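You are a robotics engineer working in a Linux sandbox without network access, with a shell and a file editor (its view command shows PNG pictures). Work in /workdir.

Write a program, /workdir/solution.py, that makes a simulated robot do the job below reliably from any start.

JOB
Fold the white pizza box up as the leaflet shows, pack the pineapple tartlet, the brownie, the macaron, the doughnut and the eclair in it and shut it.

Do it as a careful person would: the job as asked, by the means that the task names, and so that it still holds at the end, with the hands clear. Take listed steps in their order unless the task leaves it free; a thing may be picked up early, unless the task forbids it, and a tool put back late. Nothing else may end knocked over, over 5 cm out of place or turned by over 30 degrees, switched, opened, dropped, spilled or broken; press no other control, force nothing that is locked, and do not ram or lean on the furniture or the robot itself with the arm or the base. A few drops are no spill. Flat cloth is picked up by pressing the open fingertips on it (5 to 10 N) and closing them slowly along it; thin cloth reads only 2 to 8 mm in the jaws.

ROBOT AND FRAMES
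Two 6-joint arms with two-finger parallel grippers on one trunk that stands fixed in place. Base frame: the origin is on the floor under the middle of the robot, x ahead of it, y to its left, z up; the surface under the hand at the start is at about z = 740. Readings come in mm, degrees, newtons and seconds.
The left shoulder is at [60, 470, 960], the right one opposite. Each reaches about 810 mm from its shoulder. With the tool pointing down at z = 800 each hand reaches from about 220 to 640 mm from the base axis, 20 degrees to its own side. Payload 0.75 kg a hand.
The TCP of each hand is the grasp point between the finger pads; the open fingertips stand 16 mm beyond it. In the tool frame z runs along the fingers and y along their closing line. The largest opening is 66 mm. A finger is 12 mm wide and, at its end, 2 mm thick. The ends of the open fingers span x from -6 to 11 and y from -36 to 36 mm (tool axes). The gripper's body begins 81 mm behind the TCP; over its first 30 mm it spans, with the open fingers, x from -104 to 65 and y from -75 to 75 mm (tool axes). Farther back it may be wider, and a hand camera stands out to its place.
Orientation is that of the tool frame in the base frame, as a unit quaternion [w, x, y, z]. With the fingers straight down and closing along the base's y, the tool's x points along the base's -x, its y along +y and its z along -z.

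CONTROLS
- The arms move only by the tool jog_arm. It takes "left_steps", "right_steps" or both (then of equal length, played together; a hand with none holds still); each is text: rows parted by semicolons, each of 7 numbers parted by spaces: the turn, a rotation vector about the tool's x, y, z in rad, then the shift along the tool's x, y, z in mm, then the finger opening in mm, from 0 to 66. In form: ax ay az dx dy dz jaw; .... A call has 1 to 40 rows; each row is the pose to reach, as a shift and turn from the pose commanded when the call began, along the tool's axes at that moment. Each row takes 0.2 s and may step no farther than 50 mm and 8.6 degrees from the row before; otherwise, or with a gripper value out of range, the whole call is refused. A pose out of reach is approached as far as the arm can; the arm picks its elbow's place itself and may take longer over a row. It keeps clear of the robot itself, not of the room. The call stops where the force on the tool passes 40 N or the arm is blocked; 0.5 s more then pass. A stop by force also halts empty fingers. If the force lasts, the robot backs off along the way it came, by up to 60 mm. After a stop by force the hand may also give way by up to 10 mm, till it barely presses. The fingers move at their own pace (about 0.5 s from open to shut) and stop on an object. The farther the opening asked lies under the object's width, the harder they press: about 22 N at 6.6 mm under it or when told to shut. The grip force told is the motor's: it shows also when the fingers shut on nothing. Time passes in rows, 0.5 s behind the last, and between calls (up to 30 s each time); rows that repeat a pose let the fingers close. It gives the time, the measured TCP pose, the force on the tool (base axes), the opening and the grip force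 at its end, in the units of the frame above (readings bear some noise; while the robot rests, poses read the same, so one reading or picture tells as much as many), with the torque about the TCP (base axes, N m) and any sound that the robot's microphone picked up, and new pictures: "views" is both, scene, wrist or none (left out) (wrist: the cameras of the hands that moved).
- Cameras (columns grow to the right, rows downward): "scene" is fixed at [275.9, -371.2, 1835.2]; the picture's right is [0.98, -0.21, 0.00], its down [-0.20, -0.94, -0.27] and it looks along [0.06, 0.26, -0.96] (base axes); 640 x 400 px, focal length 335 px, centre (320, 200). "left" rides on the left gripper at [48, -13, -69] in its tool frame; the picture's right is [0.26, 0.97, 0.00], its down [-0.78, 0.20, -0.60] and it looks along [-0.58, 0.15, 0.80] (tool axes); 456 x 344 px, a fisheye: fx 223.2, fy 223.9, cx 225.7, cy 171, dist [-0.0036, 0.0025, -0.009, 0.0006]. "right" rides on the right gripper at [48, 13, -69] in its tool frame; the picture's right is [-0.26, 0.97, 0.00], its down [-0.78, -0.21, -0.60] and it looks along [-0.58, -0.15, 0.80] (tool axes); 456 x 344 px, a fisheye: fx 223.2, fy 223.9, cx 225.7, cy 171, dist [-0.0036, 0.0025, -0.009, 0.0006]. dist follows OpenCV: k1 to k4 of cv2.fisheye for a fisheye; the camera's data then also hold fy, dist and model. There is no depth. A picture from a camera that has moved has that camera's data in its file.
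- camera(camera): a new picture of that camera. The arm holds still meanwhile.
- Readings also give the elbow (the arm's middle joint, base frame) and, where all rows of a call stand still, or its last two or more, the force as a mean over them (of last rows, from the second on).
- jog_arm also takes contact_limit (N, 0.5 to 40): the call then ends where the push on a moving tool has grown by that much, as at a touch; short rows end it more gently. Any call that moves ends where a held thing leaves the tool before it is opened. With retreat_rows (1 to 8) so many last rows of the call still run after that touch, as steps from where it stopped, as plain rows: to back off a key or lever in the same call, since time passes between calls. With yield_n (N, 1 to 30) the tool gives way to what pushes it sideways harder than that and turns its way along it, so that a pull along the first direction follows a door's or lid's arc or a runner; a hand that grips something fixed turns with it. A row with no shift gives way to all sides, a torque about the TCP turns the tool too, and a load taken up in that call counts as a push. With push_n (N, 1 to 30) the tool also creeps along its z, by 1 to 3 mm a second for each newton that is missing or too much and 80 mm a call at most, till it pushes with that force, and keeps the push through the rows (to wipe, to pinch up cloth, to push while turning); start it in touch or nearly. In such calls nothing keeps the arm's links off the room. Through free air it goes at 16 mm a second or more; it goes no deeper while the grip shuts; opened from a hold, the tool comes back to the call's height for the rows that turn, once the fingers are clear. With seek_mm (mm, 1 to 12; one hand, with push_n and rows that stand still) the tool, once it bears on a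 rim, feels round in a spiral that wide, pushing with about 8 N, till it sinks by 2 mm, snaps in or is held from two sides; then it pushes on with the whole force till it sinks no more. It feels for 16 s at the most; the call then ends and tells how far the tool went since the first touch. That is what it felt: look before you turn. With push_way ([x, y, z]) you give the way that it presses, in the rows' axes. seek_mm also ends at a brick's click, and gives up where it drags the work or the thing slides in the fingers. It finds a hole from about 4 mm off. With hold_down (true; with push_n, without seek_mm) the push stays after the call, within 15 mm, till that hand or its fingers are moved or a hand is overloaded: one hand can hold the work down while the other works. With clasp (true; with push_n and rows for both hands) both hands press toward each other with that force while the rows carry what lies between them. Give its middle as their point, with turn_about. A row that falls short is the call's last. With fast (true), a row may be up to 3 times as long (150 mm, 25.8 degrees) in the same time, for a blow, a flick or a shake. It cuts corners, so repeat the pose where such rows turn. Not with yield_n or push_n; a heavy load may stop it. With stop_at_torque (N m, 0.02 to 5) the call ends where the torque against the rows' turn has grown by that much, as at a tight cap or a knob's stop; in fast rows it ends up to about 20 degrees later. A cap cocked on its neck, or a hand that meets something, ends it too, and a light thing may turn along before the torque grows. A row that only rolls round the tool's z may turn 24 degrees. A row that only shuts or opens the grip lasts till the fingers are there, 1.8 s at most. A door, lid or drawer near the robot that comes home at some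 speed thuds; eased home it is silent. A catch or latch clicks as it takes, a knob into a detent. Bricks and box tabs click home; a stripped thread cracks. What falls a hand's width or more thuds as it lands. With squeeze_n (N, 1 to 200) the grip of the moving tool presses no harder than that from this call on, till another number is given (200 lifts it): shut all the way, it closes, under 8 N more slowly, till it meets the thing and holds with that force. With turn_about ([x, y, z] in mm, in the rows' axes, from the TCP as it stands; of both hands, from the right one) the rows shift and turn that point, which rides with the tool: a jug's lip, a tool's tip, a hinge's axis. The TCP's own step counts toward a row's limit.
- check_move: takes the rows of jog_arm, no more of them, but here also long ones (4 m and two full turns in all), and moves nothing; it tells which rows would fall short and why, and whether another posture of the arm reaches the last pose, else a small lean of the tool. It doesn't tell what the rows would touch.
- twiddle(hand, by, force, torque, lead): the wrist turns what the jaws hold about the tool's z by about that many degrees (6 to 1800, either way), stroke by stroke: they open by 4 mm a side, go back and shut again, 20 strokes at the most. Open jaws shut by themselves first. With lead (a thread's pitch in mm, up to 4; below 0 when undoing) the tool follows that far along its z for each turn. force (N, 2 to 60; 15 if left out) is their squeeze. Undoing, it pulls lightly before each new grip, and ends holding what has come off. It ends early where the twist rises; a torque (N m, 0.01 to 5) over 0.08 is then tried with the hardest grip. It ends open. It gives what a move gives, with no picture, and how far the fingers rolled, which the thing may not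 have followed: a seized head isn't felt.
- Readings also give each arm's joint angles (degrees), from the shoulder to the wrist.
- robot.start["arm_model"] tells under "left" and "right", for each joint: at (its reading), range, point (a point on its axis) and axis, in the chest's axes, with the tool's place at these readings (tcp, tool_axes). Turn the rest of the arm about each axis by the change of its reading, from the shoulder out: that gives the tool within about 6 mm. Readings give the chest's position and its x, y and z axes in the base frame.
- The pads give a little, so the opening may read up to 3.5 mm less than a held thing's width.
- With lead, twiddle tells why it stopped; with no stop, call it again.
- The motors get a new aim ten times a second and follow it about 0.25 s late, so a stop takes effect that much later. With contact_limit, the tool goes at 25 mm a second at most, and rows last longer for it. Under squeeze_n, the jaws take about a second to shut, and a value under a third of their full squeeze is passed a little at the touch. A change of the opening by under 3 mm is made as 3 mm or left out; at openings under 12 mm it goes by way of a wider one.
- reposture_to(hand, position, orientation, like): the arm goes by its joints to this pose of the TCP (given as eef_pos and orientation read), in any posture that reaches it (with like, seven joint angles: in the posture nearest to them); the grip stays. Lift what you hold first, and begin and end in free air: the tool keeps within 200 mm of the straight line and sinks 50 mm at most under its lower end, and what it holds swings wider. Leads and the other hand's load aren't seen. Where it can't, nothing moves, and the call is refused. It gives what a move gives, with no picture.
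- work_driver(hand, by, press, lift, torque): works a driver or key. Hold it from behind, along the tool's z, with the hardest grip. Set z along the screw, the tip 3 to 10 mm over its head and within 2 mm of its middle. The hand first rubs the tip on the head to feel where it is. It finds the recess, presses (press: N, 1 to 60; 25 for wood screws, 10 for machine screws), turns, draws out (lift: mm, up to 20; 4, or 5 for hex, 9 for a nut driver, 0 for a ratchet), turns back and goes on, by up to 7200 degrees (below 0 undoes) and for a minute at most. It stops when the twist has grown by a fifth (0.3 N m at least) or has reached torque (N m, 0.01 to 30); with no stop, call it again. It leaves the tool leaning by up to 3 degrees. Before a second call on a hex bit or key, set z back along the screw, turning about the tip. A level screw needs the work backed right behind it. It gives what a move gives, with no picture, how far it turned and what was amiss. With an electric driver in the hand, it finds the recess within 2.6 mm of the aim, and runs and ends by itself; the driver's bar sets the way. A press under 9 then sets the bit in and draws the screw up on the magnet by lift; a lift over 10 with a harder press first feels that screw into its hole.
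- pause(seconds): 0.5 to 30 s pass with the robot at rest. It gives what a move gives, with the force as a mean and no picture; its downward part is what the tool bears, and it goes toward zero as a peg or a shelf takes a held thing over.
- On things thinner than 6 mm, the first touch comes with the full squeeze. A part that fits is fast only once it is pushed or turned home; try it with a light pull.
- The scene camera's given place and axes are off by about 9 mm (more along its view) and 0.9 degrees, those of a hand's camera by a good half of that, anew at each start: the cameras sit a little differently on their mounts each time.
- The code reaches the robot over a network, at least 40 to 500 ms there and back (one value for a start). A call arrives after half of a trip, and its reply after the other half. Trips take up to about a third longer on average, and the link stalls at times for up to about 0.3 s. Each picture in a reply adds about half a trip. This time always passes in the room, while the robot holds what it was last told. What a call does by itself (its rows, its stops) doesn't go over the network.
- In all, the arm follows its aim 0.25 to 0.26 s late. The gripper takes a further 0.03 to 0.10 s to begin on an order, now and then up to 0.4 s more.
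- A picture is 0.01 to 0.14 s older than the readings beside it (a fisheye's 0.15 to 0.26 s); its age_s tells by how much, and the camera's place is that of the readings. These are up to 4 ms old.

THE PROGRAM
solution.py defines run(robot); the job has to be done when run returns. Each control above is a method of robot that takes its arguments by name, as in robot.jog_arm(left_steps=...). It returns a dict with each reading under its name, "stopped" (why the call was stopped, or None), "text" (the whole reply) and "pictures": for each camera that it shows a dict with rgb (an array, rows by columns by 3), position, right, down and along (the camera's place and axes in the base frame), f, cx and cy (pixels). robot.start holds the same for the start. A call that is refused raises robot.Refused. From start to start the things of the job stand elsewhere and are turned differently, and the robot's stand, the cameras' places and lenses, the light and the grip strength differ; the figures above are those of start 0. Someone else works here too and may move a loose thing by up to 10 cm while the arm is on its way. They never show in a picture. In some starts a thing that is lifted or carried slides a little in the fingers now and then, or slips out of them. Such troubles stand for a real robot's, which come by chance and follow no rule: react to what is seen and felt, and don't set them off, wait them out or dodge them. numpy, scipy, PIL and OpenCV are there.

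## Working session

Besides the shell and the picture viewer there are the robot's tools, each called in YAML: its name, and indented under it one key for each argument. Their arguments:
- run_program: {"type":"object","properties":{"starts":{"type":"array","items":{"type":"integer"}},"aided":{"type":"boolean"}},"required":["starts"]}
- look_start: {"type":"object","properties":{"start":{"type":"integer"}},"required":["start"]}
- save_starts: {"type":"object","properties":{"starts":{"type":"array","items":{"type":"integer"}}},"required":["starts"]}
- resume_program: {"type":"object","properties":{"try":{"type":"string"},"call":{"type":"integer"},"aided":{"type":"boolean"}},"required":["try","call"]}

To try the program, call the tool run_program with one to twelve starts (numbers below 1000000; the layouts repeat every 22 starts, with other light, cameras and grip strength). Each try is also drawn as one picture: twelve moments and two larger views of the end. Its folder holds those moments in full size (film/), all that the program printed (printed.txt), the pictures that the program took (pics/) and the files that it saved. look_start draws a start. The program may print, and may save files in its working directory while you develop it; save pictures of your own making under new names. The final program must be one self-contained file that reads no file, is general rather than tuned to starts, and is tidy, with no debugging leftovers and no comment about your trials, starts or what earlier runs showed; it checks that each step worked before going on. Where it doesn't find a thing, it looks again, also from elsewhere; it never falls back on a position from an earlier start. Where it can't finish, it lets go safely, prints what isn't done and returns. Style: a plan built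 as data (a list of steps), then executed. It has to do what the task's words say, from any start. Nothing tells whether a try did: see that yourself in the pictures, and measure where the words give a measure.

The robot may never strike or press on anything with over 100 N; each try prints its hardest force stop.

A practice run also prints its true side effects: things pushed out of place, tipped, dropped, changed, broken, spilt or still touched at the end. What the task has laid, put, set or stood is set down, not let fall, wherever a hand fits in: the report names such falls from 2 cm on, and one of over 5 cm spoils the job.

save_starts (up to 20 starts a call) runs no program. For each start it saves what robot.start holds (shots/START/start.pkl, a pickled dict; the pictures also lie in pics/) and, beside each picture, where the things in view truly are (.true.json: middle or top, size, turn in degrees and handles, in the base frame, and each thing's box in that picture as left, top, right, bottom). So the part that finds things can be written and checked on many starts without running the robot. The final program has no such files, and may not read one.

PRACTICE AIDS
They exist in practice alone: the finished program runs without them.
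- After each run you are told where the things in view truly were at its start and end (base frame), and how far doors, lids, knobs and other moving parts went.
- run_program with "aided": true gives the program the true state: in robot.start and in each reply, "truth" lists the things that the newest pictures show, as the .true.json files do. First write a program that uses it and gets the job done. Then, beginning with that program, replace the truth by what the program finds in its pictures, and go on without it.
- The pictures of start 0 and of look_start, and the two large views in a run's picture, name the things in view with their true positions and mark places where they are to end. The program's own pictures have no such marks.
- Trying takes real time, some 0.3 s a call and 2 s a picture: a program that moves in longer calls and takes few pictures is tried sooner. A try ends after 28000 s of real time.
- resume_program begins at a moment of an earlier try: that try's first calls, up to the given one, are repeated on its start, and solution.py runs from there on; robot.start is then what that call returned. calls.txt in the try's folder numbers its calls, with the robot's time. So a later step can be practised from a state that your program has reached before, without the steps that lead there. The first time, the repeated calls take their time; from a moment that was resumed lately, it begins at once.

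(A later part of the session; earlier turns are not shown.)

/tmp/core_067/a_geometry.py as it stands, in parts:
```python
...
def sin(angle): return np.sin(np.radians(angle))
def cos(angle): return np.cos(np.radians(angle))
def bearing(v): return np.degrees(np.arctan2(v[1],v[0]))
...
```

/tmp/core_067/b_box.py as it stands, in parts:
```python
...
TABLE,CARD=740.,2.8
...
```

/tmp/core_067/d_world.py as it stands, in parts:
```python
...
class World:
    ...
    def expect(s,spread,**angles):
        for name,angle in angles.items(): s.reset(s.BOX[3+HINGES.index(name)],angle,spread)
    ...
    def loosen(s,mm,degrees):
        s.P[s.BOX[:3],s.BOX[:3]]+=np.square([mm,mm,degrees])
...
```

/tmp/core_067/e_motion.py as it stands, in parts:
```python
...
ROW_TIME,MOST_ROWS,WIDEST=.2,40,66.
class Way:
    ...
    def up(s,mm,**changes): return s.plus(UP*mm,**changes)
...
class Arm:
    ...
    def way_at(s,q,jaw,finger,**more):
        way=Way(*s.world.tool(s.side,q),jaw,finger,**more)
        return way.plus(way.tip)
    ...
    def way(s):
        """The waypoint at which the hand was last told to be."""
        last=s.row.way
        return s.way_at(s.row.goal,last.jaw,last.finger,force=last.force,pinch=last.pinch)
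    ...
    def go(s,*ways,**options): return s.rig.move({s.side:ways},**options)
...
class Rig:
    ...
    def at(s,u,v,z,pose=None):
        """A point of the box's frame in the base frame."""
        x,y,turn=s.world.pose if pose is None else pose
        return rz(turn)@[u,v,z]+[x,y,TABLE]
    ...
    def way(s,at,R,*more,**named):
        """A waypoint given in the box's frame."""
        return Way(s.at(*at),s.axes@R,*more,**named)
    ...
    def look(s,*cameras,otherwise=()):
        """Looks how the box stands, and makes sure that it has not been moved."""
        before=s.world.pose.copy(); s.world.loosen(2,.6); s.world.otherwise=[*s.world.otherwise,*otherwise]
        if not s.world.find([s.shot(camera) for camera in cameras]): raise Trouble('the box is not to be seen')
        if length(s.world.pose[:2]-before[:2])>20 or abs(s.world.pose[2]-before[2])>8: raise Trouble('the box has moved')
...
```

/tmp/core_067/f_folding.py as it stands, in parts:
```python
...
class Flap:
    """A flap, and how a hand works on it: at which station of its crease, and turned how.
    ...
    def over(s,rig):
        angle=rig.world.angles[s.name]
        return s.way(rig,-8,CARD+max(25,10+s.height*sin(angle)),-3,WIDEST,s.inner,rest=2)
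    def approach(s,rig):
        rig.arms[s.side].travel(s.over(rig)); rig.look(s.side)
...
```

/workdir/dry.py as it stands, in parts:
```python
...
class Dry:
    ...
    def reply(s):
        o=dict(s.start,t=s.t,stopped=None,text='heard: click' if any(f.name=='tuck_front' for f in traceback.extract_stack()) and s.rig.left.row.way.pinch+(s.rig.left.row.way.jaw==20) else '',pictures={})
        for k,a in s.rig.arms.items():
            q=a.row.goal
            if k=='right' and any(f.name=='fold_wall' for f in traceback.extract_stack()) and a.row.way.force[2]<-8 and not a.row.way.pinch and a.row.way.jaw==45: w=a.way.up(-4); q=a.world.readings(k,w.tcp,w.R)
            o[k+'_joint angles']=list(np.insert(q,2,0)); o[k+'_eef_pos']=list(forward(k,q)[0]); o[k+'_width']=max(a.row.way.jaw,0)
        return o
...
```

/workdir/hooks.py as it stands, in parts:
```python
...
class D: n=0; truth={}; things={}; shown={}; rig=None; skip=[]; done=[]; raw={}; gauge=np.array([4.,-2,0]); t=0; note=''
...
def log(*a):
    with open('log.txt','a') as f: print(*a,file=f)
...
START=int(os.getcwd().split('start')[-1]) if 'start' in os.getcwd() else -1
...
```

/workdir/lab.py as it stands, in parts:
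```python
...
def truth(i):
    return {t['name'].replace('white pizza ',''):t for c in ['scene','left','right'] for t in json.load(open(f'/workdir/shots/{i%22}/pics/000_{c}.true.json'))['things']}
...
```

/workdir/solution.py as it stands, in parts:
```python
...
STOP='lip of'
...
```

run_program:
  starts: [22,26,28,32,33]
  aided: true

```text
start 22: the program ran to its end; ended at 575 s after 236 calls; force stops 0; side effects: sweets box back is still touched; picture: runs/068_start22/film.png
truly, at the start (base frame, mm): white pizza box middle [472.0, -190.0, 741.0], turned 179.0 degrees; pineapple tartlet middle [375.0, 373.0, 756.0], turned 167.0 degrees; white pizza box inside top [472.0, -192.0, 743.0], turned 179.0 degrees; brownie middle [474.0, 351.0, 755.0], turned 179.0 degrees; macaron middle [351.0, 295.0, 756.0], turned 167.0 degrees; doughnut middle [342.0, 216.0, 754.0], turned 167.0 degrees; eclair middle [446.0, 231.0, 755.0], turned 175.0 degrees; white pizza box right front ear middle [348.0, -55.0, 741.0], turned to -0.0 degrees (shut 90.0, open 0.0); baking tray middle [406.0, 286.0, 746.0], turned 167.0 degrees; white pizza box right side middle [345.0, -188.0, 741.0], turned to 0.0 degrees (shut 90.0, open 0.0); white pizza box wall top middle [476.0, -29.0, 741.0], turned to -0.0 degrees (shut 90.0, open 0.0); white pizza box inner wall middle [476.0, -1.0, 741.0], turned to 0.0 degrees (shut 90.0, open 0.0); white pizza box front wall middle [475.0, -58.0, 741.0], turned to -0.0 degrees (shut 90.0, open 0.0); white pizza box right back ear middle [343.0, -319.0, 741.0], turned to 0.0 degrees (shut 90.0, open 0.0); white pizza box left front ear middle [602.0, -60.0, 741.0], turned to -0.0 degrees (shut 90.0, open 0.0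); white pizza box back wall middle [470.0, -322.0, 741.0], turned to -0.0 degrees (shut 90.0, open 0.0)
truly, at the end (base frame, mm): white pizza box middle [423.0, 7.0, 741.0], turned 174.0 degrees; pineapple tartlet middle [375.0, 373.0, 756.0], turned 167.0 degrees; white pizza box inside top [422.0, 5.0, 743.0], turned 174.0 degrees; brownie middle [474.0, 351.0, 755.0], turned 179.0 degrees; macaron middle [351.0, 295.0, 756.0], turned 167.0 degrees; eclair middle [446.0, 231.0, 755.0], turned 175.0 degrees; white pizza box back wall middle [408.0, -124.0, 741.0], turned to 0.0 degrees (shut 90.0, open 0.0); white pizza box right back ear middle [339.0, -88.0, 766.0], turned to 89.3 degrees (shut 90.0, open 0.0); white pizza box left lid wing middle [489.0, -265.0, 762.0], turned to 93.3 degrees (shut 90.0, open 0.0); white pizza box left back ear middle [484.0, -103.0, 767.0], turned to 90.8 degrees (shut 90.0, open 0.0); white pizza box lid middle [394.0, -251.0, 741.0], turned to -0.0 degrees (shut 90.0, open 0.0); white pizza box right side middle [322.0, 18.0, 767.0], turned to 91.3 degrees (shut 90.0, open 0.0); white pizza box left side middle [524.0, -4.0, 767.0], turned to 89.6 degrees (shut 90.0, open 0.0); white pizza box lid flap middle [380.0, -372.0, 742.0], turned to 0.5 degrees (shut 90.0, open 0.0); white pizza box right lid wing middle [299.0, -244.0, 762.0], turned to 94.0 degrees (shut 90.0, open 0.0); white pizza box inner wall middle [434.0, 106.0, 768.0], turned to 97.8 degrees (shut 90.0, open 0.0)
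truly, parts that move: white pizza box right front ear turns from 90 (shut) to 0 (open) degrees: -0 at the start, -70.8 to 171.4 on the way, 89.6 at the end; white pizza box right side turns from 90 (shut) to 0 (open) degrees: 0 at the start, 0 to 158.7 on the way, 91.3 at the end; white pizza box wall top turns from 90 (shut) to 0 (open) degrees: -0 at the start, -0 to 96.7 on the way, 81.2 at the end; white pizza box inner wall turns from 90 (shut) to 0 (open) degrees: 0 at the start, 0 to 99.3 on the way, 97.8 at the end; white pizza box front wall turns from 90 (shut) to 0 (open) degrees: -0 at the start, -0.2 to 90.5 on the way, 89.5 at the end; white pizza box right back ear turns from 90 (shut) to 0 (open) degrees: 0 at the start, -70.8 to 168.4 on the way, 89.3 at the end; white pizza box left front ear turns from 90 (shut) to 0 (open) degrees: -0 at the start, -60.5 to 168.3 on the way, 89.6 at the end; white pizza box back wall turns from 90 (shut) to 0 (open) degrees: -0 at the start, -0 to 0.1 on the way, 0 at the end
#209 Trouble with "fold the far wing of the lid": the flap does not rise
end t575 cpu17 13 steps

start 26: the program ran to its end; ended at 889 s after 373 calls; force stops 0; side effects: none; picture: runs/068_start26/film.png
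truly, at the start (base frame, mm): white pizza box middle [383.0, -135.0, 741.0], turned 151.0 degrees; pineapple tartlet middle [483.0, 260.0, 756.0], turned 17.0 degrees; white pizza box inside top [382.0, -137.0, 743.0], turned 151.0 degrees; brownie middle [386.0, 230.0, 755.0], turned 29.0 degrees; macaron middle [465.0, 339.0, 756.0], turned 17.0 degrees; doughnut middle [434.0, 412.0, 754.0], turned 17.0 degrees; eclair middle [351.0, 348.0, 755.0], turned 25.0 degrees; white pizza box right front ear middle [336.0, 42.0, 741.0], turned to 0.0 degrees (shut 90.0, open 0.0); white pizza box front wall middle [447.0, -20.0, 741.0], turned to -0.0 degrees (shut 90.0, open 0.0); white pizza box right side middle [272.0, -73.0, 741.0], turned to 0.0 degrees (shut 90.0, open 0.0); white pizza box wall top middle [461.0, 5.0, 741.0], turned to -0.0 degrees (shut 90.0, open 0.0); white pizza box inner wall middle [475.0, 30.0, 741.0], turned to 0.0 degrees (shut 90.0, open 0.0); baking tray middle [413.0, 320.0, 746.0], turned 17.0 degrees; white pizza box left front ear middle [558.0, -82.0, 741.0], turned to -0.0 degrees (shut 90.0, open 0.0); white pizza box left side middle [494.0, -197.0, 741.0], turned to 0.0 degrees (shut 90.0, open 0.0); white pizza box right back ear middle [208.0, -189.0, 741.0], turned to 0.0 degrees (shut 90.0, open 0.0)
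truly, at the end (base frame, mm): white pizza box middle [421.0, 12.0, 741.0], turned 175.0 degrees; pineapple tartlet middle [483.0, 260.0, 756.0], turned 17.0 degrees; white pizza box inside top [421.0, 11.0, 743.0], turned 175.0 degrees; brownie middle [386.0, 230.0, 755.0], turned 29.0 degrees; macaron middle [465.0, 339.0, 756.0], turned 17.0 degrees; doughnut middle [434.0, 412.0, 754.0], turned 17.0 degrees; eclair middle [351.0, 348.0, 755.0], turned 25.0 degrees; white pizza box lid middle [399.0, -246.0, 741.0], turned to -0.0 degrees (shut 90.0, open 0.0); white pizza box wall top middle [430.0, 116.0, 793.0], turned to 81.8 degrees (shut 90.0, open 0.0); white pizza box front wall middle [430.0, 119.0, 767.0], turned to 89.5 degrees (shut 90.0, open 0.0); white pizza box right lid wing middle [303.0, -241.0, 762.0], turned to 94.1 degrees (shut 90.0, open 0.0); white pizza box inner wall middle [429.0, 112.0, 768.0], turned to 97.3 degrees (shut 90.0, open 0.0); baking tray middle [413.0, 320.0, 746.0], turned 17.0 degrees; white pizza box left lid wing middle [515.0, -259.0, 742.0], turned to 0.2 degrees (shut 90.0, open 0.0); white pizza box lid flap middle [388.0, -368.0, 742.0], turned to 0.7 degrees (shut 90.0, open 0.0); white pizza box back wall middle [410.0, -119.0, 741.0], turned to 0.0 degrees (shut 90.0, open 0.0)
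truly, parts that move: white pizza box right front ear turns from 90 (shut) to 0 (open) degrees: 0 at the start, -69.6 to 170.8 on the way, 89.6 at the end; white pizza box front wall turns from 90 (shut) to 0 (open) degrees: -0 at the start, -0.1 to 90.5 on the way, 89.5 at the end; white pizza box right side turns from 90 (shut) to 0 (open) degrees: 0 at the start, 0 to 158.4 on the way, 91.2 at the end; white pizza box wall top turns from 90 (shut) to 0 (open) degrees: -0 at the start, -0 to 97.4 on the way, 81.8 at the end; white pizza box inner wall turns from 90 (shut) to 0 (open) degrees: 0 at the start, 0 to 99.7 on the way, 97.3 at the end; white pizza box left front ear turns from 90 (shut) to 0 (open) degrees: -0 at the start, -62.3 to 167.3 on the way, 89.6 at the end; white pizza box left side turns from 90 (shut) to 0 (open) degrees: 0 at the start, 0 to 156.7 on the way, 89.5 at the end; white pizza box right back ear turns from 90 (shut) to 0 (open) degrees: 0 at the start, -69.5 to 167.5 on the way, 88.6 at the end
#249 Trouble with "fold the far wing of the lid": the flap does not rise
#307 Trouble with "fold the far wing of the lid": the flap does not rise
#365 Trouble with "fold the far wing of the lid": the flap does not rise
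end t888 cpu22 12 steps

start 28: the program ran to its end; ended at 600 s after 210 calls; force stops 1, the hardest at 40 N; side effects: sweets box back is still touched; picture: runs/068_start28/film.png
truly, at the start (base frame, mm): white pizza box middle [371.0, -109.0, 741.0], turned -177.0 degrees; pineapple tartlet middle [319.0, 292.0, 756.0], turned -105.0 degrees; white pizza box inside top [371.0, -110.0, 743.0], turned -177.0 degrees; brownie middle [346.0, 390.0, 755.0], turned -93.0 degrees; macaron middle [395.0, 264.0, 756.0], turned -105.0 degrees; doughnut middle [473.0, 251.0, 754.0], turned -105.0 degrees; eclair middle [464.0, 355.0, 755.0], turned -97.0 degrees; white pizza box right front ear middle [237.0, 17.0, 741.0], turned to -0.0 degrees (shut 90.0, open 0.0); white pizza box front wall middle [364.0, 24.0, 741.0], turned to -0.0 degrees (shut 90.0, open 0.0); white pizza box wall top middle [362.0, 52.0, 741.0], turned to -0.0 degrees (shut 90.0, open 0.0); white pizza box inner wall middle [361.0, 81.0, 741.0], turned to 0.0 degrees (shut 90.0, open 0.0); white pizza box right side middle [244.0, -115.0, 741.0], turned to 0.0 degrees (shut 90.0, open 0.0); white pizza box left front ear middle [491.0, 31.0, 741.0], turned to -0.0 degrees (shut 90.0, open 0.0); baking tray middle [407.0, 319.0, 746.0], turned -105.0 degrees; white pizza box left side middle [498.0, -102.0, 741.0], turned to 0.0 degrees (shut 90.0, open 0.0); white pizza box right back ear middle [251.0, -247.0, 741.0], turned to 0.0 degrees (shut 90.0, open 0.0)
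truly, at the end (base frame, mm): white pizza box middle [426.0, 10.0, 741.0], turned 175.0 degrees; white pizza box inside top [426.0, 9.0, 743.0], turned 175.0 degrees; brownie middle [346.0, 390.0, 755.0], turned -93.0 degrees; macaron middle [395.0, 264.0, 756.0], turned -105.0 degrees; doughnut middle [473.0, 251.0, 754.0], turned -105.0 degrees; eclair middle [464.0, 355.0, 755.0], turned -97.0 degrees; white pizza box back wall middle [414.0, -121.0, 741.0], turned to 0.0 degrees (shut 90.0, open 0.0); white pizza box right back ear middle [345.0, -85.0, 766.0], turned to 92.3 degrees (shut 90.0, open 0.0); white pizza box left lid wing middle [497.0, -260.0, 762.0], turned to 94.5 degrees (shut 90.0, open 0.0); white pizza box left back ear middle [489.0, -99.0, 766.0], turned to 90.2 degrees (shut 90.0, open 0.0); white pizza box lid middle [403.0, -248.0, 741.0], turned to -0.0 degrees (shut 90.0, open 0.0); white pizza box right side middle [325.0, 19.0, 767.0], turned to 91.3 degrees (shut 90.0, open 0.0); white pizza box left side middle [526.0, 1.0, 767.0], turned to 91.2 degrees (shut 90.0, open 0.0); white pizza box lid flap middle [392.0, -370.0, 742.0], turned to 0.2 degrees (shut 90.0, open 0.0); white pizza box right lid wing middle [307.0, -243.0, 762.0], turned to 95.0 degrees (shut 90.0, open 0.0); white pizza box inner wall middle [435.0, 110.0, 768.0], turned to 96.4 degrees (shut 90.0, open 0.0)
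truly, parts that move: white pizza box right front ear turns from 90 (shut) to 0 (open) degrees: -0 at the start, -59 to 168.9 on the way, 89.6 at the end; white pizza box front wall turns from 90 (shut) to 0 (open) degrees: -0 at the start, -0.1 to 90.5 on the way, 89.5 at the end; white pizza box wall top turns from 90 (shut) to 0 (open) degrees: -0 at the start, -0 to 97.7 on the way, 82.6 at the end; white pizza box inner wall turns from 90 (shut) to 0 (open) degrees: 0 at the start, 0 to 99.4 on the way, 96.4 at the end; white pizza box right side turns from 90 (shut) to 0 (open) degrees: 0 at the start, 0 to 155.2 on the way, 91.3 at the end; white pizza box left front ear turns from 90 (shut) to 0 (open) degrees: -0 at the start, -71 to 169.3 on the way, 89.6 at the end; white pizza box left side turns from 90 (shut) to 0 (open) degrees: 0 at the start, 0 to 158.9 on the way, 91.2 at the end; white pizza box right back ear turns from 90 (shut) to 0 (open) degrees: 0 at the start, -59 to 171.3 on the way, 92.3 at the end
#53 Trouble with "fold up the near side wall": stopped in row 2 (left hand): the force on the tool passed its limit at 40 N (the readings are from after t
end t599 cpu15 13 steps

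start 32: the program ran to its end; ended at 521 s after 207 calls; force stops 0; side effects: sweets box back is still touched; picture: runs/068_start32/film.png
truly, at the start (base frame, mm): white pizza box middle [426.0, -47.0, 741.0], turned 176.0 degrees; pineapple tartlet middle [353.0, 271.0, 756.0], turned -76.0 degrees; white pizza box inside top [426.0, -49.0, 743.0], turned 176.0 degrees; brownie middle [329.0, 370.0, 755.0], turned -64.0 degrees; macaron middle [433.0, 284.0, 756.0], turned -76.0 degrees; doughnut middle [508.0, 310.0, 754.0], turned -76.0 degrees; eclair middle [449.0, 397.0, 755.0], turned -68.0 degrees; white pizza box right side middle [299.0, -37.0, 741.0], turned to 0.0 degrees (shut 90.0, open 0.0); baking tray middle [417.0, 338.0, 746.0], turned -76.0 degrees; white pizza box right front ear middle [310.0, 95.0, 741.0], turned to -0.0 degrees (shut 90.0, open 0.0); white pizza box right back ear middle [289.0, -169.0, 741.0], turned to 0.0 degrees (shut 90.0, open 0.0); white pizza box front wall middle [436.0, 85.0, 741.0], turned to -0.0 degrees (shut 90.0, open 0.0); white pizza box wall top middle [439.0, 113.0, 741.0], turned to -0.0 degrees (shut 90.0, open 0.0); white pizza box back wall middle [416.0, -179.0, 741.0], turned to -0.0 degrees (shut 90.0, open 0.0); white pizza box inner wall middle [441.0, 142.0, 741.0], turned to 0.0 degrees (shut 90.0, open 0.0); white pizza box left side middle [553.0, -57.0, 741.0], turned to 0.0 degrees (shut 90.0, open 0.0)
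truly, at the end (base frame, mm): white pizza box middle [417.0, 8.0, 741.0], turned 174.0 degrees; pineapple tartlet middle [353.0, 271.0, 756.0], turned -76.0 degrees; white pizza box inside top [417.0, 7.0, 743.0], turned 174.0 degrees; brownie middle [329.0, 370.0, 755.0], turned -64.0 degrees; macaron middle [433.0, 284.0, 756.0], turned -76.0 degrees; doughnut middle [508.0, 310.0, 754.0], turned -76.0 degrees; eclair middle [449.0, 397.0, 755.0], turned -68.0 degrees; white pizza box back wall middle [403.0, -123.0, 741.0], turned to 0.0 degrees (shut 90.0, open 0.0); white pizza box left back ear middle [479.0, -102.0, 767.0], turned to 90.1 degrees (shut 90.0, open 0.0); white pizza box left lid wing middle [484.0, -263.0, 762.0], turned to 92.9 degrees (shut 90.0, open 0.0); white pizza box right back ear middle [334.0, -86.0, 766.0], turned to 90.5 degrees (shut 90.0, open 0.0); white pizza box lid middle [389.0, -250.0, 741.0], turned to -0.0 degrees (shut 90.0, open 0.0); white pizza box left side middle [518.0, -3.0, 767.0], turned to 89.9 degrees (shut 90.0, open 0.0); white pizza box right side middle [317.0, 19.0, 767.0], turned to 91.0 degrees (shut 90.0, open 0.0); white pizza box lid flap middle [376.0, -371.0, 742.0], turned to 0.2 degrees (shut 90.0, open 0.0); white pizza box right lid wing middle [294.0, -243.0, 762.0], turned to 94.4 degrees (shut 90.0, open 0.0)
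truly, parts that move: white pizza box right side turns from 90 (shut) to 0 (open) degrees: 0 at the start, 0 to 155.2 on the way, 91 at the end; white pizza box right front ear turns from 90 (shut) to 0 (open) degrees: -0 at the start, -59.1 to 172 on the way, 89.6 at the end; white pizza box right back ear turns from 90 (shut) to 0 (open) degrees: 0 at the start, -59.1 to 169.9 on the way, 90.5 at the end; white pizza box front wall turns from 90 (shut) to 0 (open) degrees: -0 at the start, -0.2 to 90.5 on the way, 89.5 at the end; white pizza box wall top turns from 90 (shut) to 0 (open) degrees: -0 at the start, -0 to 98 on the way, 80.7 at the end; white pizza box back wall turns from 90 (shut) to 0 (open) degrees: -0 at the start, -0.1 to 0.2 on the way, 0 at the end; white pizza box inner wall turns from 90 (shut) to 0 (open) degrees: 0 at the start, 0 to 99.7 on the way, 98.4 at the end; white pizza box left side turns from 90 (shut) to 0 (open) degrees: 0 at the start, 0 to 157.7 on the way, 89.9 at the end
end t520 cpu14 13 steps

start 33: the program ran to its end; ended at 483 s after 183 calls; force stops 0; side effects: sweets box back is still touched; picture: runs/068_start33/film.png
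truly, at the start (base frame, mm): white pizza box middle [420.0, -24.0, 741.0], turned -175.0 degrees; pineapple tartlet middle [354.0, 276.0, 756.0], turned -95.0 degrees; white pizza box inside top [420.0, -26.0, 743.0], turned -175.0 degrees; brownie middle [363.0, 378.0, 755.0], turned -83.0 degrees; macaron middle [434.0, 263.0, 756.0], turned -95.0 degrees; doughnut middle [513.0, 264.0, 754.0], turned -95.0 degrees; eclair middle [485.0, 365.0, 755.0], turned -87.0 degrees; baking tray middle [436.0, 319.0, 746.0], turned -95.0 degrees; white pizza box right side middle [293.0, -35.0, 741.0], turned to 0.0 degrees (shut 90.0, open 0.0); white pizza box right front ear middle [282.0, 97.0, 741.0], turned to -0.0 degrees (shut 90.0, open 0.0); white pizza box inner wall middle [403.0, 165.0, 741.0], turned to 0.0 degrees (shut 90.0, open 0.0); white pizza box right back ear middle [304.0, -166.0, 741.0], turned to 0.0 degrees (shut 90.0, open 0.0); white pizza box front wall middle [408.0, 108.0, 741.0], turned to -0.0 degrees (shut 90.0, open 0.0); white pizza box wall top middle [406.0, 137.0, 741.0], turned to -0.0 degrees (shut 90.0, open 0.0); white pizza box back wall middle [431.0, -156.0, 741.0], turned to -0.0 degrees (shut 90.0, open 0.0); leaflet middle [707.0, 218.0, 873.0], turned -88.0 degrees
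truly, at the end (base frame, mm): white pizza box middle [414.0, 14.0, 741.0], turned 177.0 degrees; pineapple tartlet middle [354.0, 276.0, 756.0], turned -95.0 degrees; white pizza box inside top [414.0, 12.0, 743.0], turned 177.0 degrees; brownie middle [363.0, 378.0, 755.0], turned -83.0 degrees; macaron middle [434.0, 263.0, 756.0], turned -95.0 degrees; doughnut middle [513.0, 264.0, 754.0], turned -95.0 degrees; eclair middle [485.0, 365.0, 755.0], turned -87.0 degrees; white pizza box back wall middle [406.0, -118.0, 741.0], turned to 0.0 degrees (shut 90.0, open 0.0); white pizza box right back ear middle [336.0, -85.0, 766.0], turned to 90.5 degrees (shut 90.0, open 0.0); white pizza box left lid wing middle [494.0, -254.0, 762.0], turned to 93.2 degrees (shut 90.0, open 0.0); white pizza box left back ear middle [481.0, -93.0, 767.0], turned to 91.5 degrees (shut 90.0, open 0.0); white pizza box lid middle [399.0, -245.0, 741.0], turned to -0.0 degrees (shut 90.0, open 0.0); white pizza box right side middle [313.0, 19.0, 767.0], turned to 91.4 degrees (shut 90.0, open 0.0); white pizza box left side middle [515.0, 8.0, 767.0], turned to 90.0 degrees (shut 90.0, open 0.0); white pizza box lid flap middle [392.0, -368.0, 742.0], turned to 0.2 degrees (shut 90.0, open 0.0); white pizza box right lid wing middle [304.0, -243.0, 762.0], turned to 94.6 degrees (shut 90.0, open 0.0)
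truly, parts that move: white pizza box right side turns from 90 (shut) to 0 (open) degrees: 0 at the start, 0 to 159.2 on the way, 91.4 at the end; white pizza box right front ear turns from 90 (shut) to 0 (open) degrees: -0 at the start, -72.4 to 170.6 on the way, 89.6 at the end; white pizza box inner wall turns from 90 (shut) to 0 (open) degrees: 0 at the start, 0 to 99.3 on the way, 97.7 at the end; white pizza box right back ear turns from 90 (shut) to 0 (open) degrees: 0 at the start, -72.4 to 169.1 on the way, 90.5 at the end; white pizza box front wall turns from 90 (shut) to 0 (open) degrees: -0 at the start, -0.1 to 90.5 on the way, 89.5 at the end; white pizza box wall top turns from 90 (shut) to 0 (open) degrees: -0 at the start, -0 to 97.3 on the way, 81.4 at the end; white pizza box back wall turns from 90 (shut) to 0 (open) degrees: -0 at the start, -0.1 to 0.1 on the way, 0 at the end; white pizza box right lid wing turns from 90 (shut) to 0 (open) degrees: 0 at the start, 0 to 172 on the way, 94.6 at the end
end t483 cpu13 13 steps
```

```bash
cd /workdir && cat > stk.sh <<'EOF'
#!/bin/bash
# stk.sh RUN START STEPWORDS N
awk -v w="$3" 'index($0,"== STEP")&&index($0,w){on=1} on' runs/$(printf %03d $1)_start$2/log.txt | grep -v PRINT | sed -E 's/ t[0-9]+ ([a-z_]{4})[a-z_]*:[0-9]*([0-9]{2})/ \1\2/; s/STOP stopped in (row [0-9]+ \(\w+).*([0-9]{2} N|left the tool).*/STOP \1 \2/' | cut -c1-150 | head -${4:-30}
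EOF
chmod +x stk.sh; ./stk.sh 68 26 "far wing" 32; ./stk.sh 68 22 "far wing" 26; ./stk.sh 68 33 "far wing" 16
```

```text
== STEP fold the far wing of the lid at call 212
#213 appr43 |r 91,-294,25 off 2,1,-3 w63/66 F 0,2,4
  see 214 r 64 0.70 m41 [414.4  13.    0.9] err [ 0.4 -2.  -0.1] 0.2s
#215 stro58 |r 88,-294,1 off 0,1,-2 w56/57 F 8,4,18
#216 stro60 |r 89,-295,1 off 1,0,-2 w53/52 F 17,5,23
#217 stro64 |r 95,-297,4 off 7,-2,1 w0/52 F 2,2,4 P415,14,0
#218 stro68 |r 90,-295,29 off 1,0,1 w65/66 F -15,-5,1 P415,15,1
  see 219 r 65 0.73 m44 [414.7  12.3   0.4] err [-0.3 -2.7 -0.6] 0.2s
#220 stro58 |r 87,-295,1 off -1,0,-2 w57/57 F 3,1,20
#221 stro60 |r 87,-295,1 off -1,0,-2 w52/52 F 19,5,25
#222 stro64 |r 87,-295,3 off -1,0,-1 w20/51 F 3,4,8 P415,14,0
#223 stro68 |r 89,-296,28 off 0,-1,0 w65/66 F -15,-6,2 P416,14,0
  see 224 r 67 0.71 m42 [415.2  13.1  -0.3] err [-0.8 -0.9 -0.3] 0.1s
#225 stro58 |r 89,-295,1 off 1,0,-1 w56/57 F 11,5,20
#226 stro60 |r 90,-295,1 off 2,0,-2 w50/52 F 18,3,23
#227 stro64 |r 92,-297,4 off 4,-2,0 w6/49 F -2,0,3 P417,13,-1
#228 stro68 |r 89,-295,26 off 0,0,-2 w64/66 F -12,-5,2 P417,14,-1
  see 229 r 65 0.67 m37 [416.4  11.8  -1.1] err [-0.6 -2.2 -0.1] 0.4s
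#230 stro58 |r 88,-295,1 off 0,0,-1 w56/57 F 12,4,20
#231 stro60 |r 89,-295,1 off 1,0,-2 w50/52 F 7,1,21
#232 stro64 |r 87,-295,2 off -1,0,-1 w20/49 F 2,4,7 P418,13,-2
#233 stro68 |r 89,-295,28 off 0,0,1 w65/66 F -14,-5,2
  see 234 r 65 0.72 m42 [417.9  11.1  -2.1] err [-0.1 -1.9 -0.1] 0.2s
#235 stro58 |r 88,-295,1 off 0,0,-2 w56/57 F 7,2,20
#236 stro60 |r 88,-296,1 off 0,-1,-2 w52/52 F 18,4,27
#237 stro64 |r 86,-296,3 off -2,-1,-1 w22/50 F 2,4,6 P418,12,-2
#238 stro68 |r 89,-295,27 off 0,0,0 w65/66 F -14,-5,1 P419,12,-2
  see 239 r 65 0.70 m40 [418.6  10.2  -2.8] err [-0.4 -1.8 -0.8] 0.1s
#240 stro58 |r 88,-296,1 off 0,-1,-1 w56/57 F 4,2,19
#241 stro60 |r 88,-296,1 off 0,-1,-2 w52/52 F 17,4,26
#242 stro64 |r 93,-298,5 off 5,-3,1 w4/50 F 3,2,3 P419,12,-3
#243 stro68 |r 89,-295,28 off 0,0,0 w65/66 F -14,-3,1 P420,12,-3
== STEP fold the far wing of the lid at call 172
#173 appr43 |r 89,-295,29 off 0,0,1 w66/66 F 3,2,3
  see 174 r 61 0.72 m40 [413.4  14.7   1.3] err [0.4 2.7 0.3] 0.0s
#175 stro58 |r 89,-295,3 off 1,0,0 w56/57 F 12,4,21
#176 stro60 |r 90,-295,3 off 2,0,0 w52/52 F 18,6,27
#177 stro64 |r 90,-296,4 off 2,-1,0 w15/51 F 2,3,5 P414,11,0
#178 stro68 |r 91,-296,28 off 2,-1,0 w64/66 F -14,-6,2 P414,12,0
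  see 179 r 59 0.72 m39 [414.5  13.3   0.6] err [0.5 1.3 0.6] 0.1s
#180 stro58 |r 89,-295,3 off 1,0,0 w56/57 F 0,0,21
#181 stro60 |r 89,-295,3 off 1,0,0 w51/52 F 21,6,27
#182 stro64 |r 88,-296,4 off 0,-1,0 w21/50 F 4,4,8 P414,11,0
#183 stro68 |r 90,-296,28 off 1,-1,0 w65/66 F -14,-5,2
  see 184 r 58 0.74 m40 [415.3  13.    0.2] err [1.3 2.  0.2] 0.1s
#185 stro58 |r 88,-296,3 off 0,-1,0 w56/57 F 8,3,21
#186 stro60 |r 88,-296,3 off 0,-1,0 w51/52 F 15,2,27 wingF=2
#187 stro64 |r 91,-297,4 off 3,-2,1 w11/50 F 2,3,4 P415,11,0
#188 stro68 |r 91,-296,29 off 2,-1,1 w65/66 F -15,-5,1
  see 189 r 59 0.73 m39 [416.   12.9  -0.3] err [ 1.   1.9 -0.3] 0.2s
#190 stro58 |r 89,-296,3 off 1,-1,0 w57/57 F 6,3,21
#191 stro60 |r 89,-296,3 off 1,-1,0 w51/52 F 9,0,26
#192 stro64 |r 91,-297,4 off 3,-2,0 w11/50 F 0,0,5 P415,11,-1
#193 stro68 |r 90,-295,30 off 1,0,2 w65/66 F -14,-6,2
  see 194 r 60 0.71 m38 [417.   12.7  -0.9] err [2.  1.7 0.1] 0.1s
#195 stro58 |r 89,-295,3 off 1,0,0 w56/57 F 8,4,22
#196 stro60 |r 89,-296,3 off 1,-1,0 w51/52 F 14,4,26
#197 stro64 |r 91,-297,4 off 3,-2,0 w12/50 F 1,2,3 P416,10,-1
== STEP fold the far wing of the lid at call 168
#169 appr43 |r 89,-297,29 off 0,-2,1 w66/66 F 1,0,5
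  see 170 r 58 0.75 m43 [412.   15.4   1.2] err [ 3.  -1.6  0.2] 0.0s
#171 stro58 |r 88,-295,3 off 0,0,0 w56/57 F 5,1,21
#172 stro60 |r 90,-295,3 off 2,0,0 w51/52 F 14,4,26
#173 stro64 |r 86,-298,4 off -2,-3,0 w46/50 F 15,5,7 P410,16,0 wingF=36
#174 stro68 |r 88,-296,28 off -1,-1,1 w66/66 F -15,-7,2 wingF=13
  see 175 r 57 0.76 m41 [413.1  13.9   0. ] err [ 3.1 -2.1  0. ] 0.1s
#176 stro58 |r 87,-297,3 off -1,-2,0 w56/56 F 8,2,21
#177 stro60 |r 87,-297,2 off -1,-2,-1 w52/51 F 16,4,28
#178 stro64 |r 87,-298,4 off -1,-3,0 w42/51 F 11,3,19 P411,16,-1 wingF=65
#179 stro68 |r 89,-295,35 off 0,0,1 w66/66 F -16,-6,1 P412,15,-1 wingF=30
  see 180 r 56 0.73 m38 [413.5  12.3  -0.9] err [ 1.5 -2.7  0.1] 0.1s
#181 push97 |r 64,-297,6 off 4,-2,0 w46/45 F 10,0,12 P414,14,-3 wingF=172
#182 fold36 |r 104,-296,75 off 1,-1,2 w45/45 F 2,1,-6 wingF=93
  see 183 r 48 0.61 m22 [415.5  10.3  -2.4] err [ 1.5 -3.7  0.6] 0.3s
```

```bash
cd /workdir && cat > inject.py <<'EOF'
def probe(s,rig):
    arm=rig.arms[s.side]; span=9+s.height
    def pinning(lean,jaw,down=18,**more): return s.way(rig,-9,CARD,lean,jaw,s.inner,0,down,**more)
    def zs():
        a,b=(arm.way_at(arm.q,arm.width,k).at[2]-TABLE for k in (s.inner,-s.inner)); return f'inner {a:.2f} outer {b:.2f}'
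    arm.go(pinning(2,span+6,0).up(5),pinning(2,span+6,0,speed=25),pinning(2,span+6,rest=2)); log('lean 2',zs())
    for lean in (0,-2,-4,-6,-8,-10,-6,-2,2):
        arm.go(pinning(lean,span+6,rest=2)); log('lean',lean,zs())
    arm.go(pinning(2,span+6,0).up(5),s.over(rig))
def stroke(s,rig,dip=0.,squeeze=9,fine=False):
    def pinning(lean,jaw,inward=0.,down=s.down,**more): return s.way(rig,-9,CARD+1.8*max(0,sin(lean)),lean,jaw,s.inner,inward,down,**more)
    arm,angle=rig.arms[s.side],0; span=9+s.height*cos(angle); wide=min(WIDEST,span+12)
    first=bearing([span,min(0,s.height*sin(angle)-CARD-.5)])-dip
    leans=np.r_[np.linspace(first,0,5)[1:],1.5:9:2.5]; log('TRY dip',dip,'squeeze',squeeze)
    arm.go(pinning(first,wide,down=0).up(5),pinning(first,wide,down=0,speed=25),pinning(first,span+4,down=5,rest=1),pinning(first,span+4,down=18))
    arm.go(pinning(first,span-1,4,pinch=True,rest=3),squeeze_n=squeeze)
    if arm.width>span-18:
        w=arm.width
        if fine:
            for lean in leans: arm.go(pinning(lean,w-1,s.pull,pinch=True))
        else: arm.go(*[pinning(lean,w-1,s.pull,pinch=True) for lean in leans])
    arm.go(pinning(leans[-1],min(WIDEST,arm.width+20),down=14),pinning(leans[-1]*.6,wide,down=8),pinning(5,wide,down=0).up(4),s.over(rig),squeeze_n=200)
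    rig.world.expect(2,**{s.name:0}); rig.world.loosen(5,1.5); rig.look(s.side)
def push_over(s,rig,top):
    s.approach(rig); probe(s,rig); stroke(s,rig,0,9,True)
    for dip,sq in ((1.5,9),(3,9),(0,14),(1.5,14)): stroke(s,rig,dip,sq)
    raise SystemExit
Flap.push_over=push_over
EOF
python build.py dev resume=068_start26:212
```

```text
1990 lines; long: []
```

resume_program:
  try: "068_start26"
  call: 212
  aided: true

```text
start 26: the program ran to its end; ended at 587 s after 44 calls; force stops 0; side effects: sweets box back is still touched; picture: runs/069_start26/film.png
truly, at the start (base frame, mm): white pizza box middle [383.0, -135.0, 741.0], turned 151.0 degrees; pineapple tartlet middle [483.0, 260.0, 756.0], turned 17.0 degrees; white pizza box inside top [382.0, -137.0, 743.0], turned 151.0 degrees; brownie middle [386.0, 230.0, 755.0], turned 29.0 degrees; macaron middle [465.0, 339.0, 756.0], turned 17.0 degrees; doughnut middle [434.0, 412.0, 754.0], turned 17.0 degrees; eclair middle [351.0, 348.0, 755.0], turned 25.0 degrees; white pizza box right front ear middle [336.0, 42.0, 741.0], turned to 0.0 degrees (shut 90.0, open 0.0); white pizza box front wall middle [447.0, -20.0, 741.0], turned to -0.0 degrees (shut 90.0, open 0.0); white pizza box right side middle [272.0, -73.0, 741.0], turned to 0.0 degrees (shut 90.0, open 0.0); white pizza box wall top middle [461.0, 5.0, 741.0], turned to -0.0 degrees (shut 90.0, open 0.0); white pizza box inner wall middle [475.0, 30.0, 741.0], turned to 0.0 degrees (shut 90.0, open 0.0); baking tray middle [413.0, 320.0, 746.0], turned 17.0 degrees; white pizza box left front ear middle [558.0, -82.0, 741.0], turned to -0.0 degrees (shut 90.0, open 0.0); white pizza box left side middle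 [494.0, -197.0, 741.0], turned to 0.0 degrees (shut 90.0, open 0.0); white pizza box right back ear middle [208.0, -189.0, 741.0], turned to 0.0 degrees (shut 90.0, open 0.0)
truly, at the end (base frame, mm): white pizza box middle [424.0, 10.0, 741.0], turned 174.0 degrees; pineapple tartlet middle [483.0, 260.0, 756.0], turned 17.0 degrees; white pizza box inside top [423.0, 8.0, 743.0], turned 174.0 degrees; brownie middle [386.0, 230.0, 755.0], turned 29.0 degrees; macaron middle [465.0, 339.0, 756.0], turned 17.0 degrees; doughnut middle [434.0, 412.0, 754.0], turned 17.0 degrees; eclair middle [351.0, 348.0, 755.0], turned 25.0 degrees; white pizza box back wall middle [409.0, -122.0, 741.0], turned to 0.1 degrees (shut 90.0, open 0.0); white pizza box left lid wing middle [511.0, -264.0, 742.0], turned to 0.1 degrees (shut 90.0, open 0.0); white pizza box right back ear middle [340.0, -85.0, 766.0], turned to 89.0 degrees (shut 90.0, open 0.0); white pizza box left back ear middle [485.0, -100.0, 767.0], turned to 91.2 degrees (shut 90.0, open 0.0); white pizza box lid middle [395.0, -248.0, 741.0], turned to -0.0 degrees (shut 90.0, open 0.0); white pizza box right side middle [323.0, 21.0, 767.0], turned to 91.3 degrees (shut 90.0, open 0.0); white pizza box left side middle [525.0, -1.0, 767.0], turned to 89.7 degrees (shut 90.0, open 0.0); white pizza box lid flap middle [381.0, -370.0, 742.0], turned to 0.2 degrees (shut 90.0, open 0.0); white pizza box right lid wing middle [300.0, -241.0, 762.0], turned to 94.3 degrees (shut 90.0, open 0.0)
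truly, parts that move: white pizza box right front ear turns from 90 (shut) to 0 (open) degrees: 0 at the start, -69.6 to 170.8 on the way, 89.6 at the end; white pizza box front wall turns from 90 (shut) to 0 (open) degrees: -0 at the start, -0.1 to 90.5 on the way, 89.5 at the end; white pizza box right side turns from 90 (shut) to 0 (open) degrees: 0 at the start, 0 to 158.4 on the way, 91.3 at the end; white pizza box wall top turns from 90 (shut) to 0 (open) degrees: -0 at the start, -0 to 97.4 on the way, 80.8 at the end; white pizza box inner wall turns from 90 (shut) to 0 (open) degrees: 0 at the start, 0 to 99.7 on the way, 98.3 at the end; white pizza box left front ear turns from 90 (shut) to 0 (open) degrees: -0 at the start, -62.3 to 167.3 on the way, 89.6 at the end; white pizza box left side turns from 90 (shut) to 0 (open) degrees: 0 at the start, 0 to 156.7 on the way, 89.7 at the end; white pizza box right back ear turns from 90 (shut) to 0 (open) degrees: 0 at the start, -69.5 to 167.5 on the way, 89 at the end
end t587 cpu3 12 steps
```

```bash
cd /workdir && ./stk.sh 69 26 "far wing" 100 | grep -v "see "
```

```text
== STEP fold the far wing of the lid at call 212
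#213 appr43 |r 91,-294,26 off 2,1,-2 w63/66 F 3,2,4
#215 fold33 |r 87,-295,1 off -1,0,-2 w58/59 F 7,3,20
lean 2 inner 1.28 outer 3.37
#216 fold33 |r 87,-295,1 off -1,0,-1 w58/59 F -7,-2,17
lean 0 inner 1.31 outer 1.45
#217 fold33 |r 87,-295,1 off -1,0,-2 w58/59 F -7,-2,18
lean -2 inner 1.17 outer -0.67
#218 fold33 |r 87,-295,2 off -1,0,-1 w58/59 F -10,-2,18
lean -4 inner 1.99 outer -1.82
#219 fold33 |r 88,-295,4 off 0,0,1 w58/59 F -12,-4,19
lean -6 inner 4.01 outer -1.88
#220 fold33 |r 88,-295,6 off 0,0,3 w57/59 F -15,-5,21
lean -8 inner 5.76 outer -1.95
#221 fold33 |r 89,-295,8 off 1,0,5 w57/59 F -18,-6,24
lean -10 inner 8.11 outer -1.88
#222 fold33 |r 87,-295,5 off -1,0,2 w58/59 F 12,4,8
lean -6 inner 4.56 outer -1.65
#223 fold33 |r 87,-295,2 off -1,0,-1 w58/59 F 15,5,4
lean -2 inner 1.59 outer -0.58
#224 fold33 |r 87,-295,2 off -1,0,-1 w58/59 F 16,5,4
lean 2 inner 1.54 outer 3.49
#225 fold33 |r 89,-295,29 off 0,0,1 w66/66 F -15,-6,1
TRY dip 0 squeeze 9
#226 fold33 |r 89,-295,1 off 1,0,-1 w56/57 F 4,2,19
#227 fold33 |r 90,-295,1 off 2,0,-2 w50/52 F 24,6,21
#228 fold33 |r 87,-297,2 off -1,-2,-1 w50/49 F 21,5,7 P415,14,1
#229 fold33 |r 87,-297,2 off -1,-2,-1 w50/49 F 21,5,7 P415,14,0 wingF=2
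#230 fold33 |r 86,-297,2 off -2,-2,-1 w50/49 F 20,5,7
#231 fold33 |r 86,-297,1 off -2,-2,-1 w50/49 F 20,4,9 wingF=4
#232 fold33 |r 86,-297,1 off -2,-2,-1 w50/49 F 21,5,8 wingF=5
#233 fold33 |r 86,-297,2 off -2,-2,-1 w50/49 F 19,5,8 wingF=8
#234 fold33 |r 85,-297,2 off -3,-2,-1 w50/49 F 20,4,8 wingF=11
#235 fold33 |r 89,-296,28 off 0,-1,0 w66/66 F -15,-6,1 wingF=0
TRY dip 1.5 squeeze 9
#237 fold33 |r 89,-296,3 off 1,-1,0 w57/57 F -6,-2,17
#238 fold33 |r 96,-296,1 off 8,-1,-2 w49/52 F 24,6,20
#239 fold33 |r 87,-299,2 off -1,-4,-1 w46/48 F 21,4,8 P417,13,-1 wingF=11
#240 fold33 |r 88,-295,27 off -1,0,0 w66/66 F -14,-5,2 wingF=0
TRY dip 3 squeeze 9
#242 fold33 |r 90,-295,4 off 2,0,1 w56/57 F -4,-2,19
#243 fold33 |r 95,-295,3 off 7,0,0 w51/52 F 13,3,20
#244 fold33 |r 87,-298,2 off -1,-3,-1 w48/50 F 20,4,8 P418,12,-2 wingF=11
#245 fold33 |r 89,-296,27 off 0,-1,0 w66/66 F -14,-4,1 wingF=0
TRY dip 0 squeeze 14
#247 fold33 |r 88,-296,1 off 0,-1,-1 w57/57 F 8,2,19
#248 fold33 |r 91,-296,1 off 3,-1,-2 w49/52 F 8,1,23
#249 fold33 |r 87,-299,2 off -1,-4,-1 w47/48 F 21,4,7 P420,12,-4 wingF=11
#250 fold33 |r 88,-295,27 off -1,0,0 w66/66 F -14,-4,3 wingF=0
TRY dip 1.5 squeeze 14
#252 fold33 |r 90,-295,3 off 2,0,0 w56/57 F 12,4,20
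#253 fold33 |r 97,-295,1 off 9,0,-2 w42/52 F 25,7,22
#254 fold33 |r 89,-301,2 off 1,-6,-1 w40/42 F 21,2,7 P423,10,-6 wingF=10
#255 fold33 |r 89,-295,27 off 0,0,0 w66/66 F -13,-3,2 P424,10,-6 wingF=0
```

```bash
cd /workdir && cat > inject.py <<'EOF'
def stroke(s,rig,dip=0.,squeeze=9,pull=5,down=23,chunk=20):
    def pinning(lean,jaw,inward=0.,down=down,**more): return s.way(rig,-9,CARD+1.8*max(0,sin(lean)),lean,jaw,s.inner,inward,down,**more)
    arm,angle=rig.arms[s.side],0; span=9+s.height*cos(angle); wide=min(WIDEST,span+12)
    first=bearing([span,min(0,s.height*sin(angle)-CARD-.5)])-dip
    leans=np.r_[np.linspace(first,0,5)[1:],1.5:31:2.5]; log('TRY dip',dip,'squeeze',squeeze,pull,down)
    arm.go(pinning(first,wide,down=0).up(5),pinning(first,wide,down=0,speed=25),pinning(first,span+4,down=5,rest=1),pinning(first,span+4,down=18))
    arm.go(pinning(first,span-1,4,pinch=True,rest=3),squeeze_n=squeeze); log('   grip',rig.reply['right_finger_force'])
    if arm.width>span-18:
        w=arm.width
        for k in range(0,len(leans),chunk):
            arm.go(*[pinning(lean,w-1,pull,pinch=True) for lean in leans[k:k+chunk]]); log('   lean',leans[k:k+chunk][-1],'grip',rig.reply['right_finger_force'],D.truth.get('wingF'))
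            if arm.width<30: break
    held=arm.width>span-12
    arm.go(pinning(leans[-1],min(WIDEST,arm.width+20),down=14),pinning(leans[-1]*.6,wide,down=8),pinning(5,wide,down=0).up(4),s.over(rig),squeeze_n=200)
    rig.world.expect(2,**{s.name:0}); rig.world.loosen(5,1.5); rig.look(s.side)
    if D.truth['wingF']>5: raise SystemExit
def push_over(s,rig,top):
    s.approach(rig)
    for a in TRIES: stroke(s,rig,*a)
    raise SystemExit
Flap.push_over=push_over
TRIES=[(0,9,5,23,2),(0,12,5,23,20),(0,15,5,23,20)]
EOF
python build.py dev resume=068_start26:212
```

```text
1990 lines; long: []
```

resume_program:
  try: "068_start26"
  call: 212
  aided: true

```text
start 26: the program ran to its end; ended at 551 s after 21 calls; force stops 0; side effects: sweets box back is still touched; picture: runs/070_start26/film.png
truly, at the start (base frame, mm): white pizza box middle [383.0, -135.0, 741.0], turned 151.0 degrees; pineapple tartlet middle [483.0, 260.0, 756.0], turned 17.0 degrees; white pizza box inside top [382.0, -137.0, 743.0], turned 151.0 degrees; brownie middle [386.0, 230.0, 755.0], turned 29.0 degrees; macaron middle [465.0, 339.0, 756.0], turned 17.0 degrees; doughnut middle [434.0, 412.0, 754.0], turned 17.0 degrees; eclair middle [351.0, 348.0, 755.0], turned 25.0 degrees; white pizza box right front ear middle [336.0, 42.0, 741.0], turned to 0.0 degrees (shut 90.0, open 0.0); white pizza box front wall middle [447.0, -20.0, 741.0], turned to -0.0 degrees (shut 90.0, open 0.0); white pizza box right side middle [272.0, -73.0, 741.0], turned to 0.0 degrees (shut 90.0, open 0.0); white pizza box wall top middle [461.0, 5.0, 741.0], turned to -0.0 degrees (shut 90.0, open 0.0); white pizza box inner wall middle [475.0, 30.0, 741.0], turned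 to 0.0 degrees (shut 90.0, open 0.0); baking tray middle [413.0, 320.0, 746.0], turned 17.0 degrees; white pizza box left front ear middle [558.0, -82.0, 741.0], turned to -0.0 degrees (shut 90.0, open 0.0); white pizza box left side middle [494.0, -197.0, 741.0], turned to 0.0 degrees (shut 90.0, open 0.0); white pizza box right back ear middle [208.0, -189.0, 741.0], turned to 0.0 degrees (shut 90.0, open 0.0)
truly, at the end (base frame, mm): white pizza box middle [421.0, 12.0, 741.0], turned 176.0 degrees; pineapple tartlet middle [483.0, 260.0, 756.0], turned 17.0 degrees; white pizza box inside top [421.0, 10.0, 743.0], turned 176.0 degrees; brownie middle [386.0, 230.0, 755.0], turned 29.0 degrees; macaron middle [465.0, 339.0, 756.0], turned 17.0 degrees; doughnut middle [434.0, 412.0, 754.0], turned 17.0 degrees; eclair middle [351.0, 348.0, 755.0], turned 25.0 degrees; white pizza box back wall middle [412.0, -120.0, 741.0], turned to 0.1 degrees (shut 90.0, open 0.0); white pizza box left lid wing middle [521.0, -258.0, 742.0], turned to 0.5 degrees (shut 90.0, open 0.0); white pizza box left back ear middle [487.0, -95.0, 767.0], turned to 91.1 degrees (shut 90.0, open 0.0); white pizza box right back ear middle [342.0, -87.0, 766.0], turned to 89.0 degrees (shut 90.0, open 0.0); white pizza box lid middle [404.0, -247.0, 741.0], turned to -0.0 degrees (shut 90.0, open 0.0); white pizza box left side middle [522.0, 5.0, 767.0], turned to 89.8 degrees (shut 90.0, open 0.0); white pizza box right side middle [320.0, 19.0, 767.0], turned to 91.4 degrees (shut 90.0, open 0.0); white pizza box lid flap middle [396.0, -369.0, 742.0], turned to 0.8 degrees (shut 90.0, open 0.0); white pizza box right lid wing middle [308.0, -244.0, 762.0], turned to 94.3 degrees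 (shut 90.0, open 0.0)
truly, parts that move: white pizza box right front ear turns from 90 (shut) to 0 (open) degrees: 0 at the start, 0 to 0 on the way, 0 at the end; white pizza box front wall turns from 90 (shut) to 0 (open) degrees: -0 at the start, -0 to -0 on the way, -0 at the end; white pizza box right side turns from 90 (shut) to 0 (open) degrees: 0 at the start, 0 to 91.4 on the way, 91.4 at the end; white pizza box wall top turns from 90 (shut) to 0 (open) degrees: -0 at the start, -0 to -0 on the way, -0 at the end; white pizza box inner wall turns from 90 (shut) to 0 (open) degrees: 0 at the start, 0 to 98.3 on the way, 98.3 at the end; white pizza box left front ear turns from 90 (shut) to 0 (open) degrees: -0 at the start, -0 to -0 on the way, -0 at the end; white pizza box left side turns from 90 (shut) to 0 (open) degrees: 0 at the start, 0 to 89.8 on the way, 89.8 at the end; white pizza box right back ear turns from 90 (shut) to 0 (open) degrees: 0 at the start, 0 to 89.1 on the way, 89 at the end
end t551 cpu2 12 steps
```

```bash
cd /workdir && ./stk.sh 70 26 "far wing" 100 | grep -v "see "
```

```text
== STEP fold the far wing of the lid at call 212
#213 appr43 |r 91,-294,26 off 2,1,-2 w63/66 F 3,2,3
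TRY dip 0 squeeze 9 5 23
#215 fold33 |r 88,-294,1 off 0,1,-2 w56/57 F 8,2,18
#216 fold33 |r 90,-295,1 off 2,0,-2 w52/52 F 13,4,24
   grip 5.6
#217 fold33 |r 87,-296,2 off -1,-1,-1 w50/51 F 20,5,7 P415,14,1 wingF=2
   lean -1.7881671874986755 grip 9.0 1.6
#218 fold33 |r 86,-296,1 off -2,-1,-1 w50/51 F 18,5,8 wingF=4
   lean 0.0 grip 8.8 3.8
#219 fold33 |r 86,-296,2 off -2,-1,-1 w50/51 F 20,5,8 P415,14,0 wingF=8
   lean 4.0 grip 8.8 8.5
#220 fold33 |r 86,-296,2 off -2,-1,-1 w50/51 F 18,5,8 wingF=14
   lean 9.0 grip 7.4 14.0
#221 fold33 |r 88,-295,2 off 0,0,-1 w23/51 F -3,-1,10 P415,14,1 wingF=0
   lean 14.0 grip 1.9 0.1
#222 fold33 |r 90,-294,29 off 1,1,1 w65/66 F -13,-3,2
TRY dip 0 squeeze 12 5 23
#224 fold33 |r 87,-295,2 off -1,0,-1 w57/57 F 2,0,18
#225 fold33 |r 90,-295,1 off 2,0,-2 w51/52 F 14,4,23
   grip 9.5
#226 fold33 |r 88,-296,2 off 0,-1,-1 w19/50 F 1,2,6 P416,13,0
   lean 29.0 grip 0.1 0.1
#227 fold33 |r 90,-295,28 off 1,0,1 w65/66 F -14,-4,2 P416,14,0
TRY dip 0 squeeze 15 5 23
#229 fold33 |r 88,-296,1 off 0,-1,-1 w56/57 F -2,0,19
#230 fold33 |r 91,-296,1 off 3,-1,-2 w48/52 F 7,0,21
   grip 12.2
#231 fold33 |r 94,-298,3 off 6,-3,-1 w0/47 F 4,2,2 P418,13,-2
   lean 29.0 grip 14.3 0.1
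#232 fold33 |r 89,-295,27 off 0,0,-1 w65/66 F -14,-5,2 P421,12,-4
```

```bash
cd /workdir && sed -i 's/^TRIES=.*/TRIES=[(0,6.5,5,23,20),(2,9,5,23,2),(4,9,5,23,20),(2,9,12,23,20)]/' inject.py && python build.py dev resume=068_start26:212
```

```text
1990 lines; long: []
```

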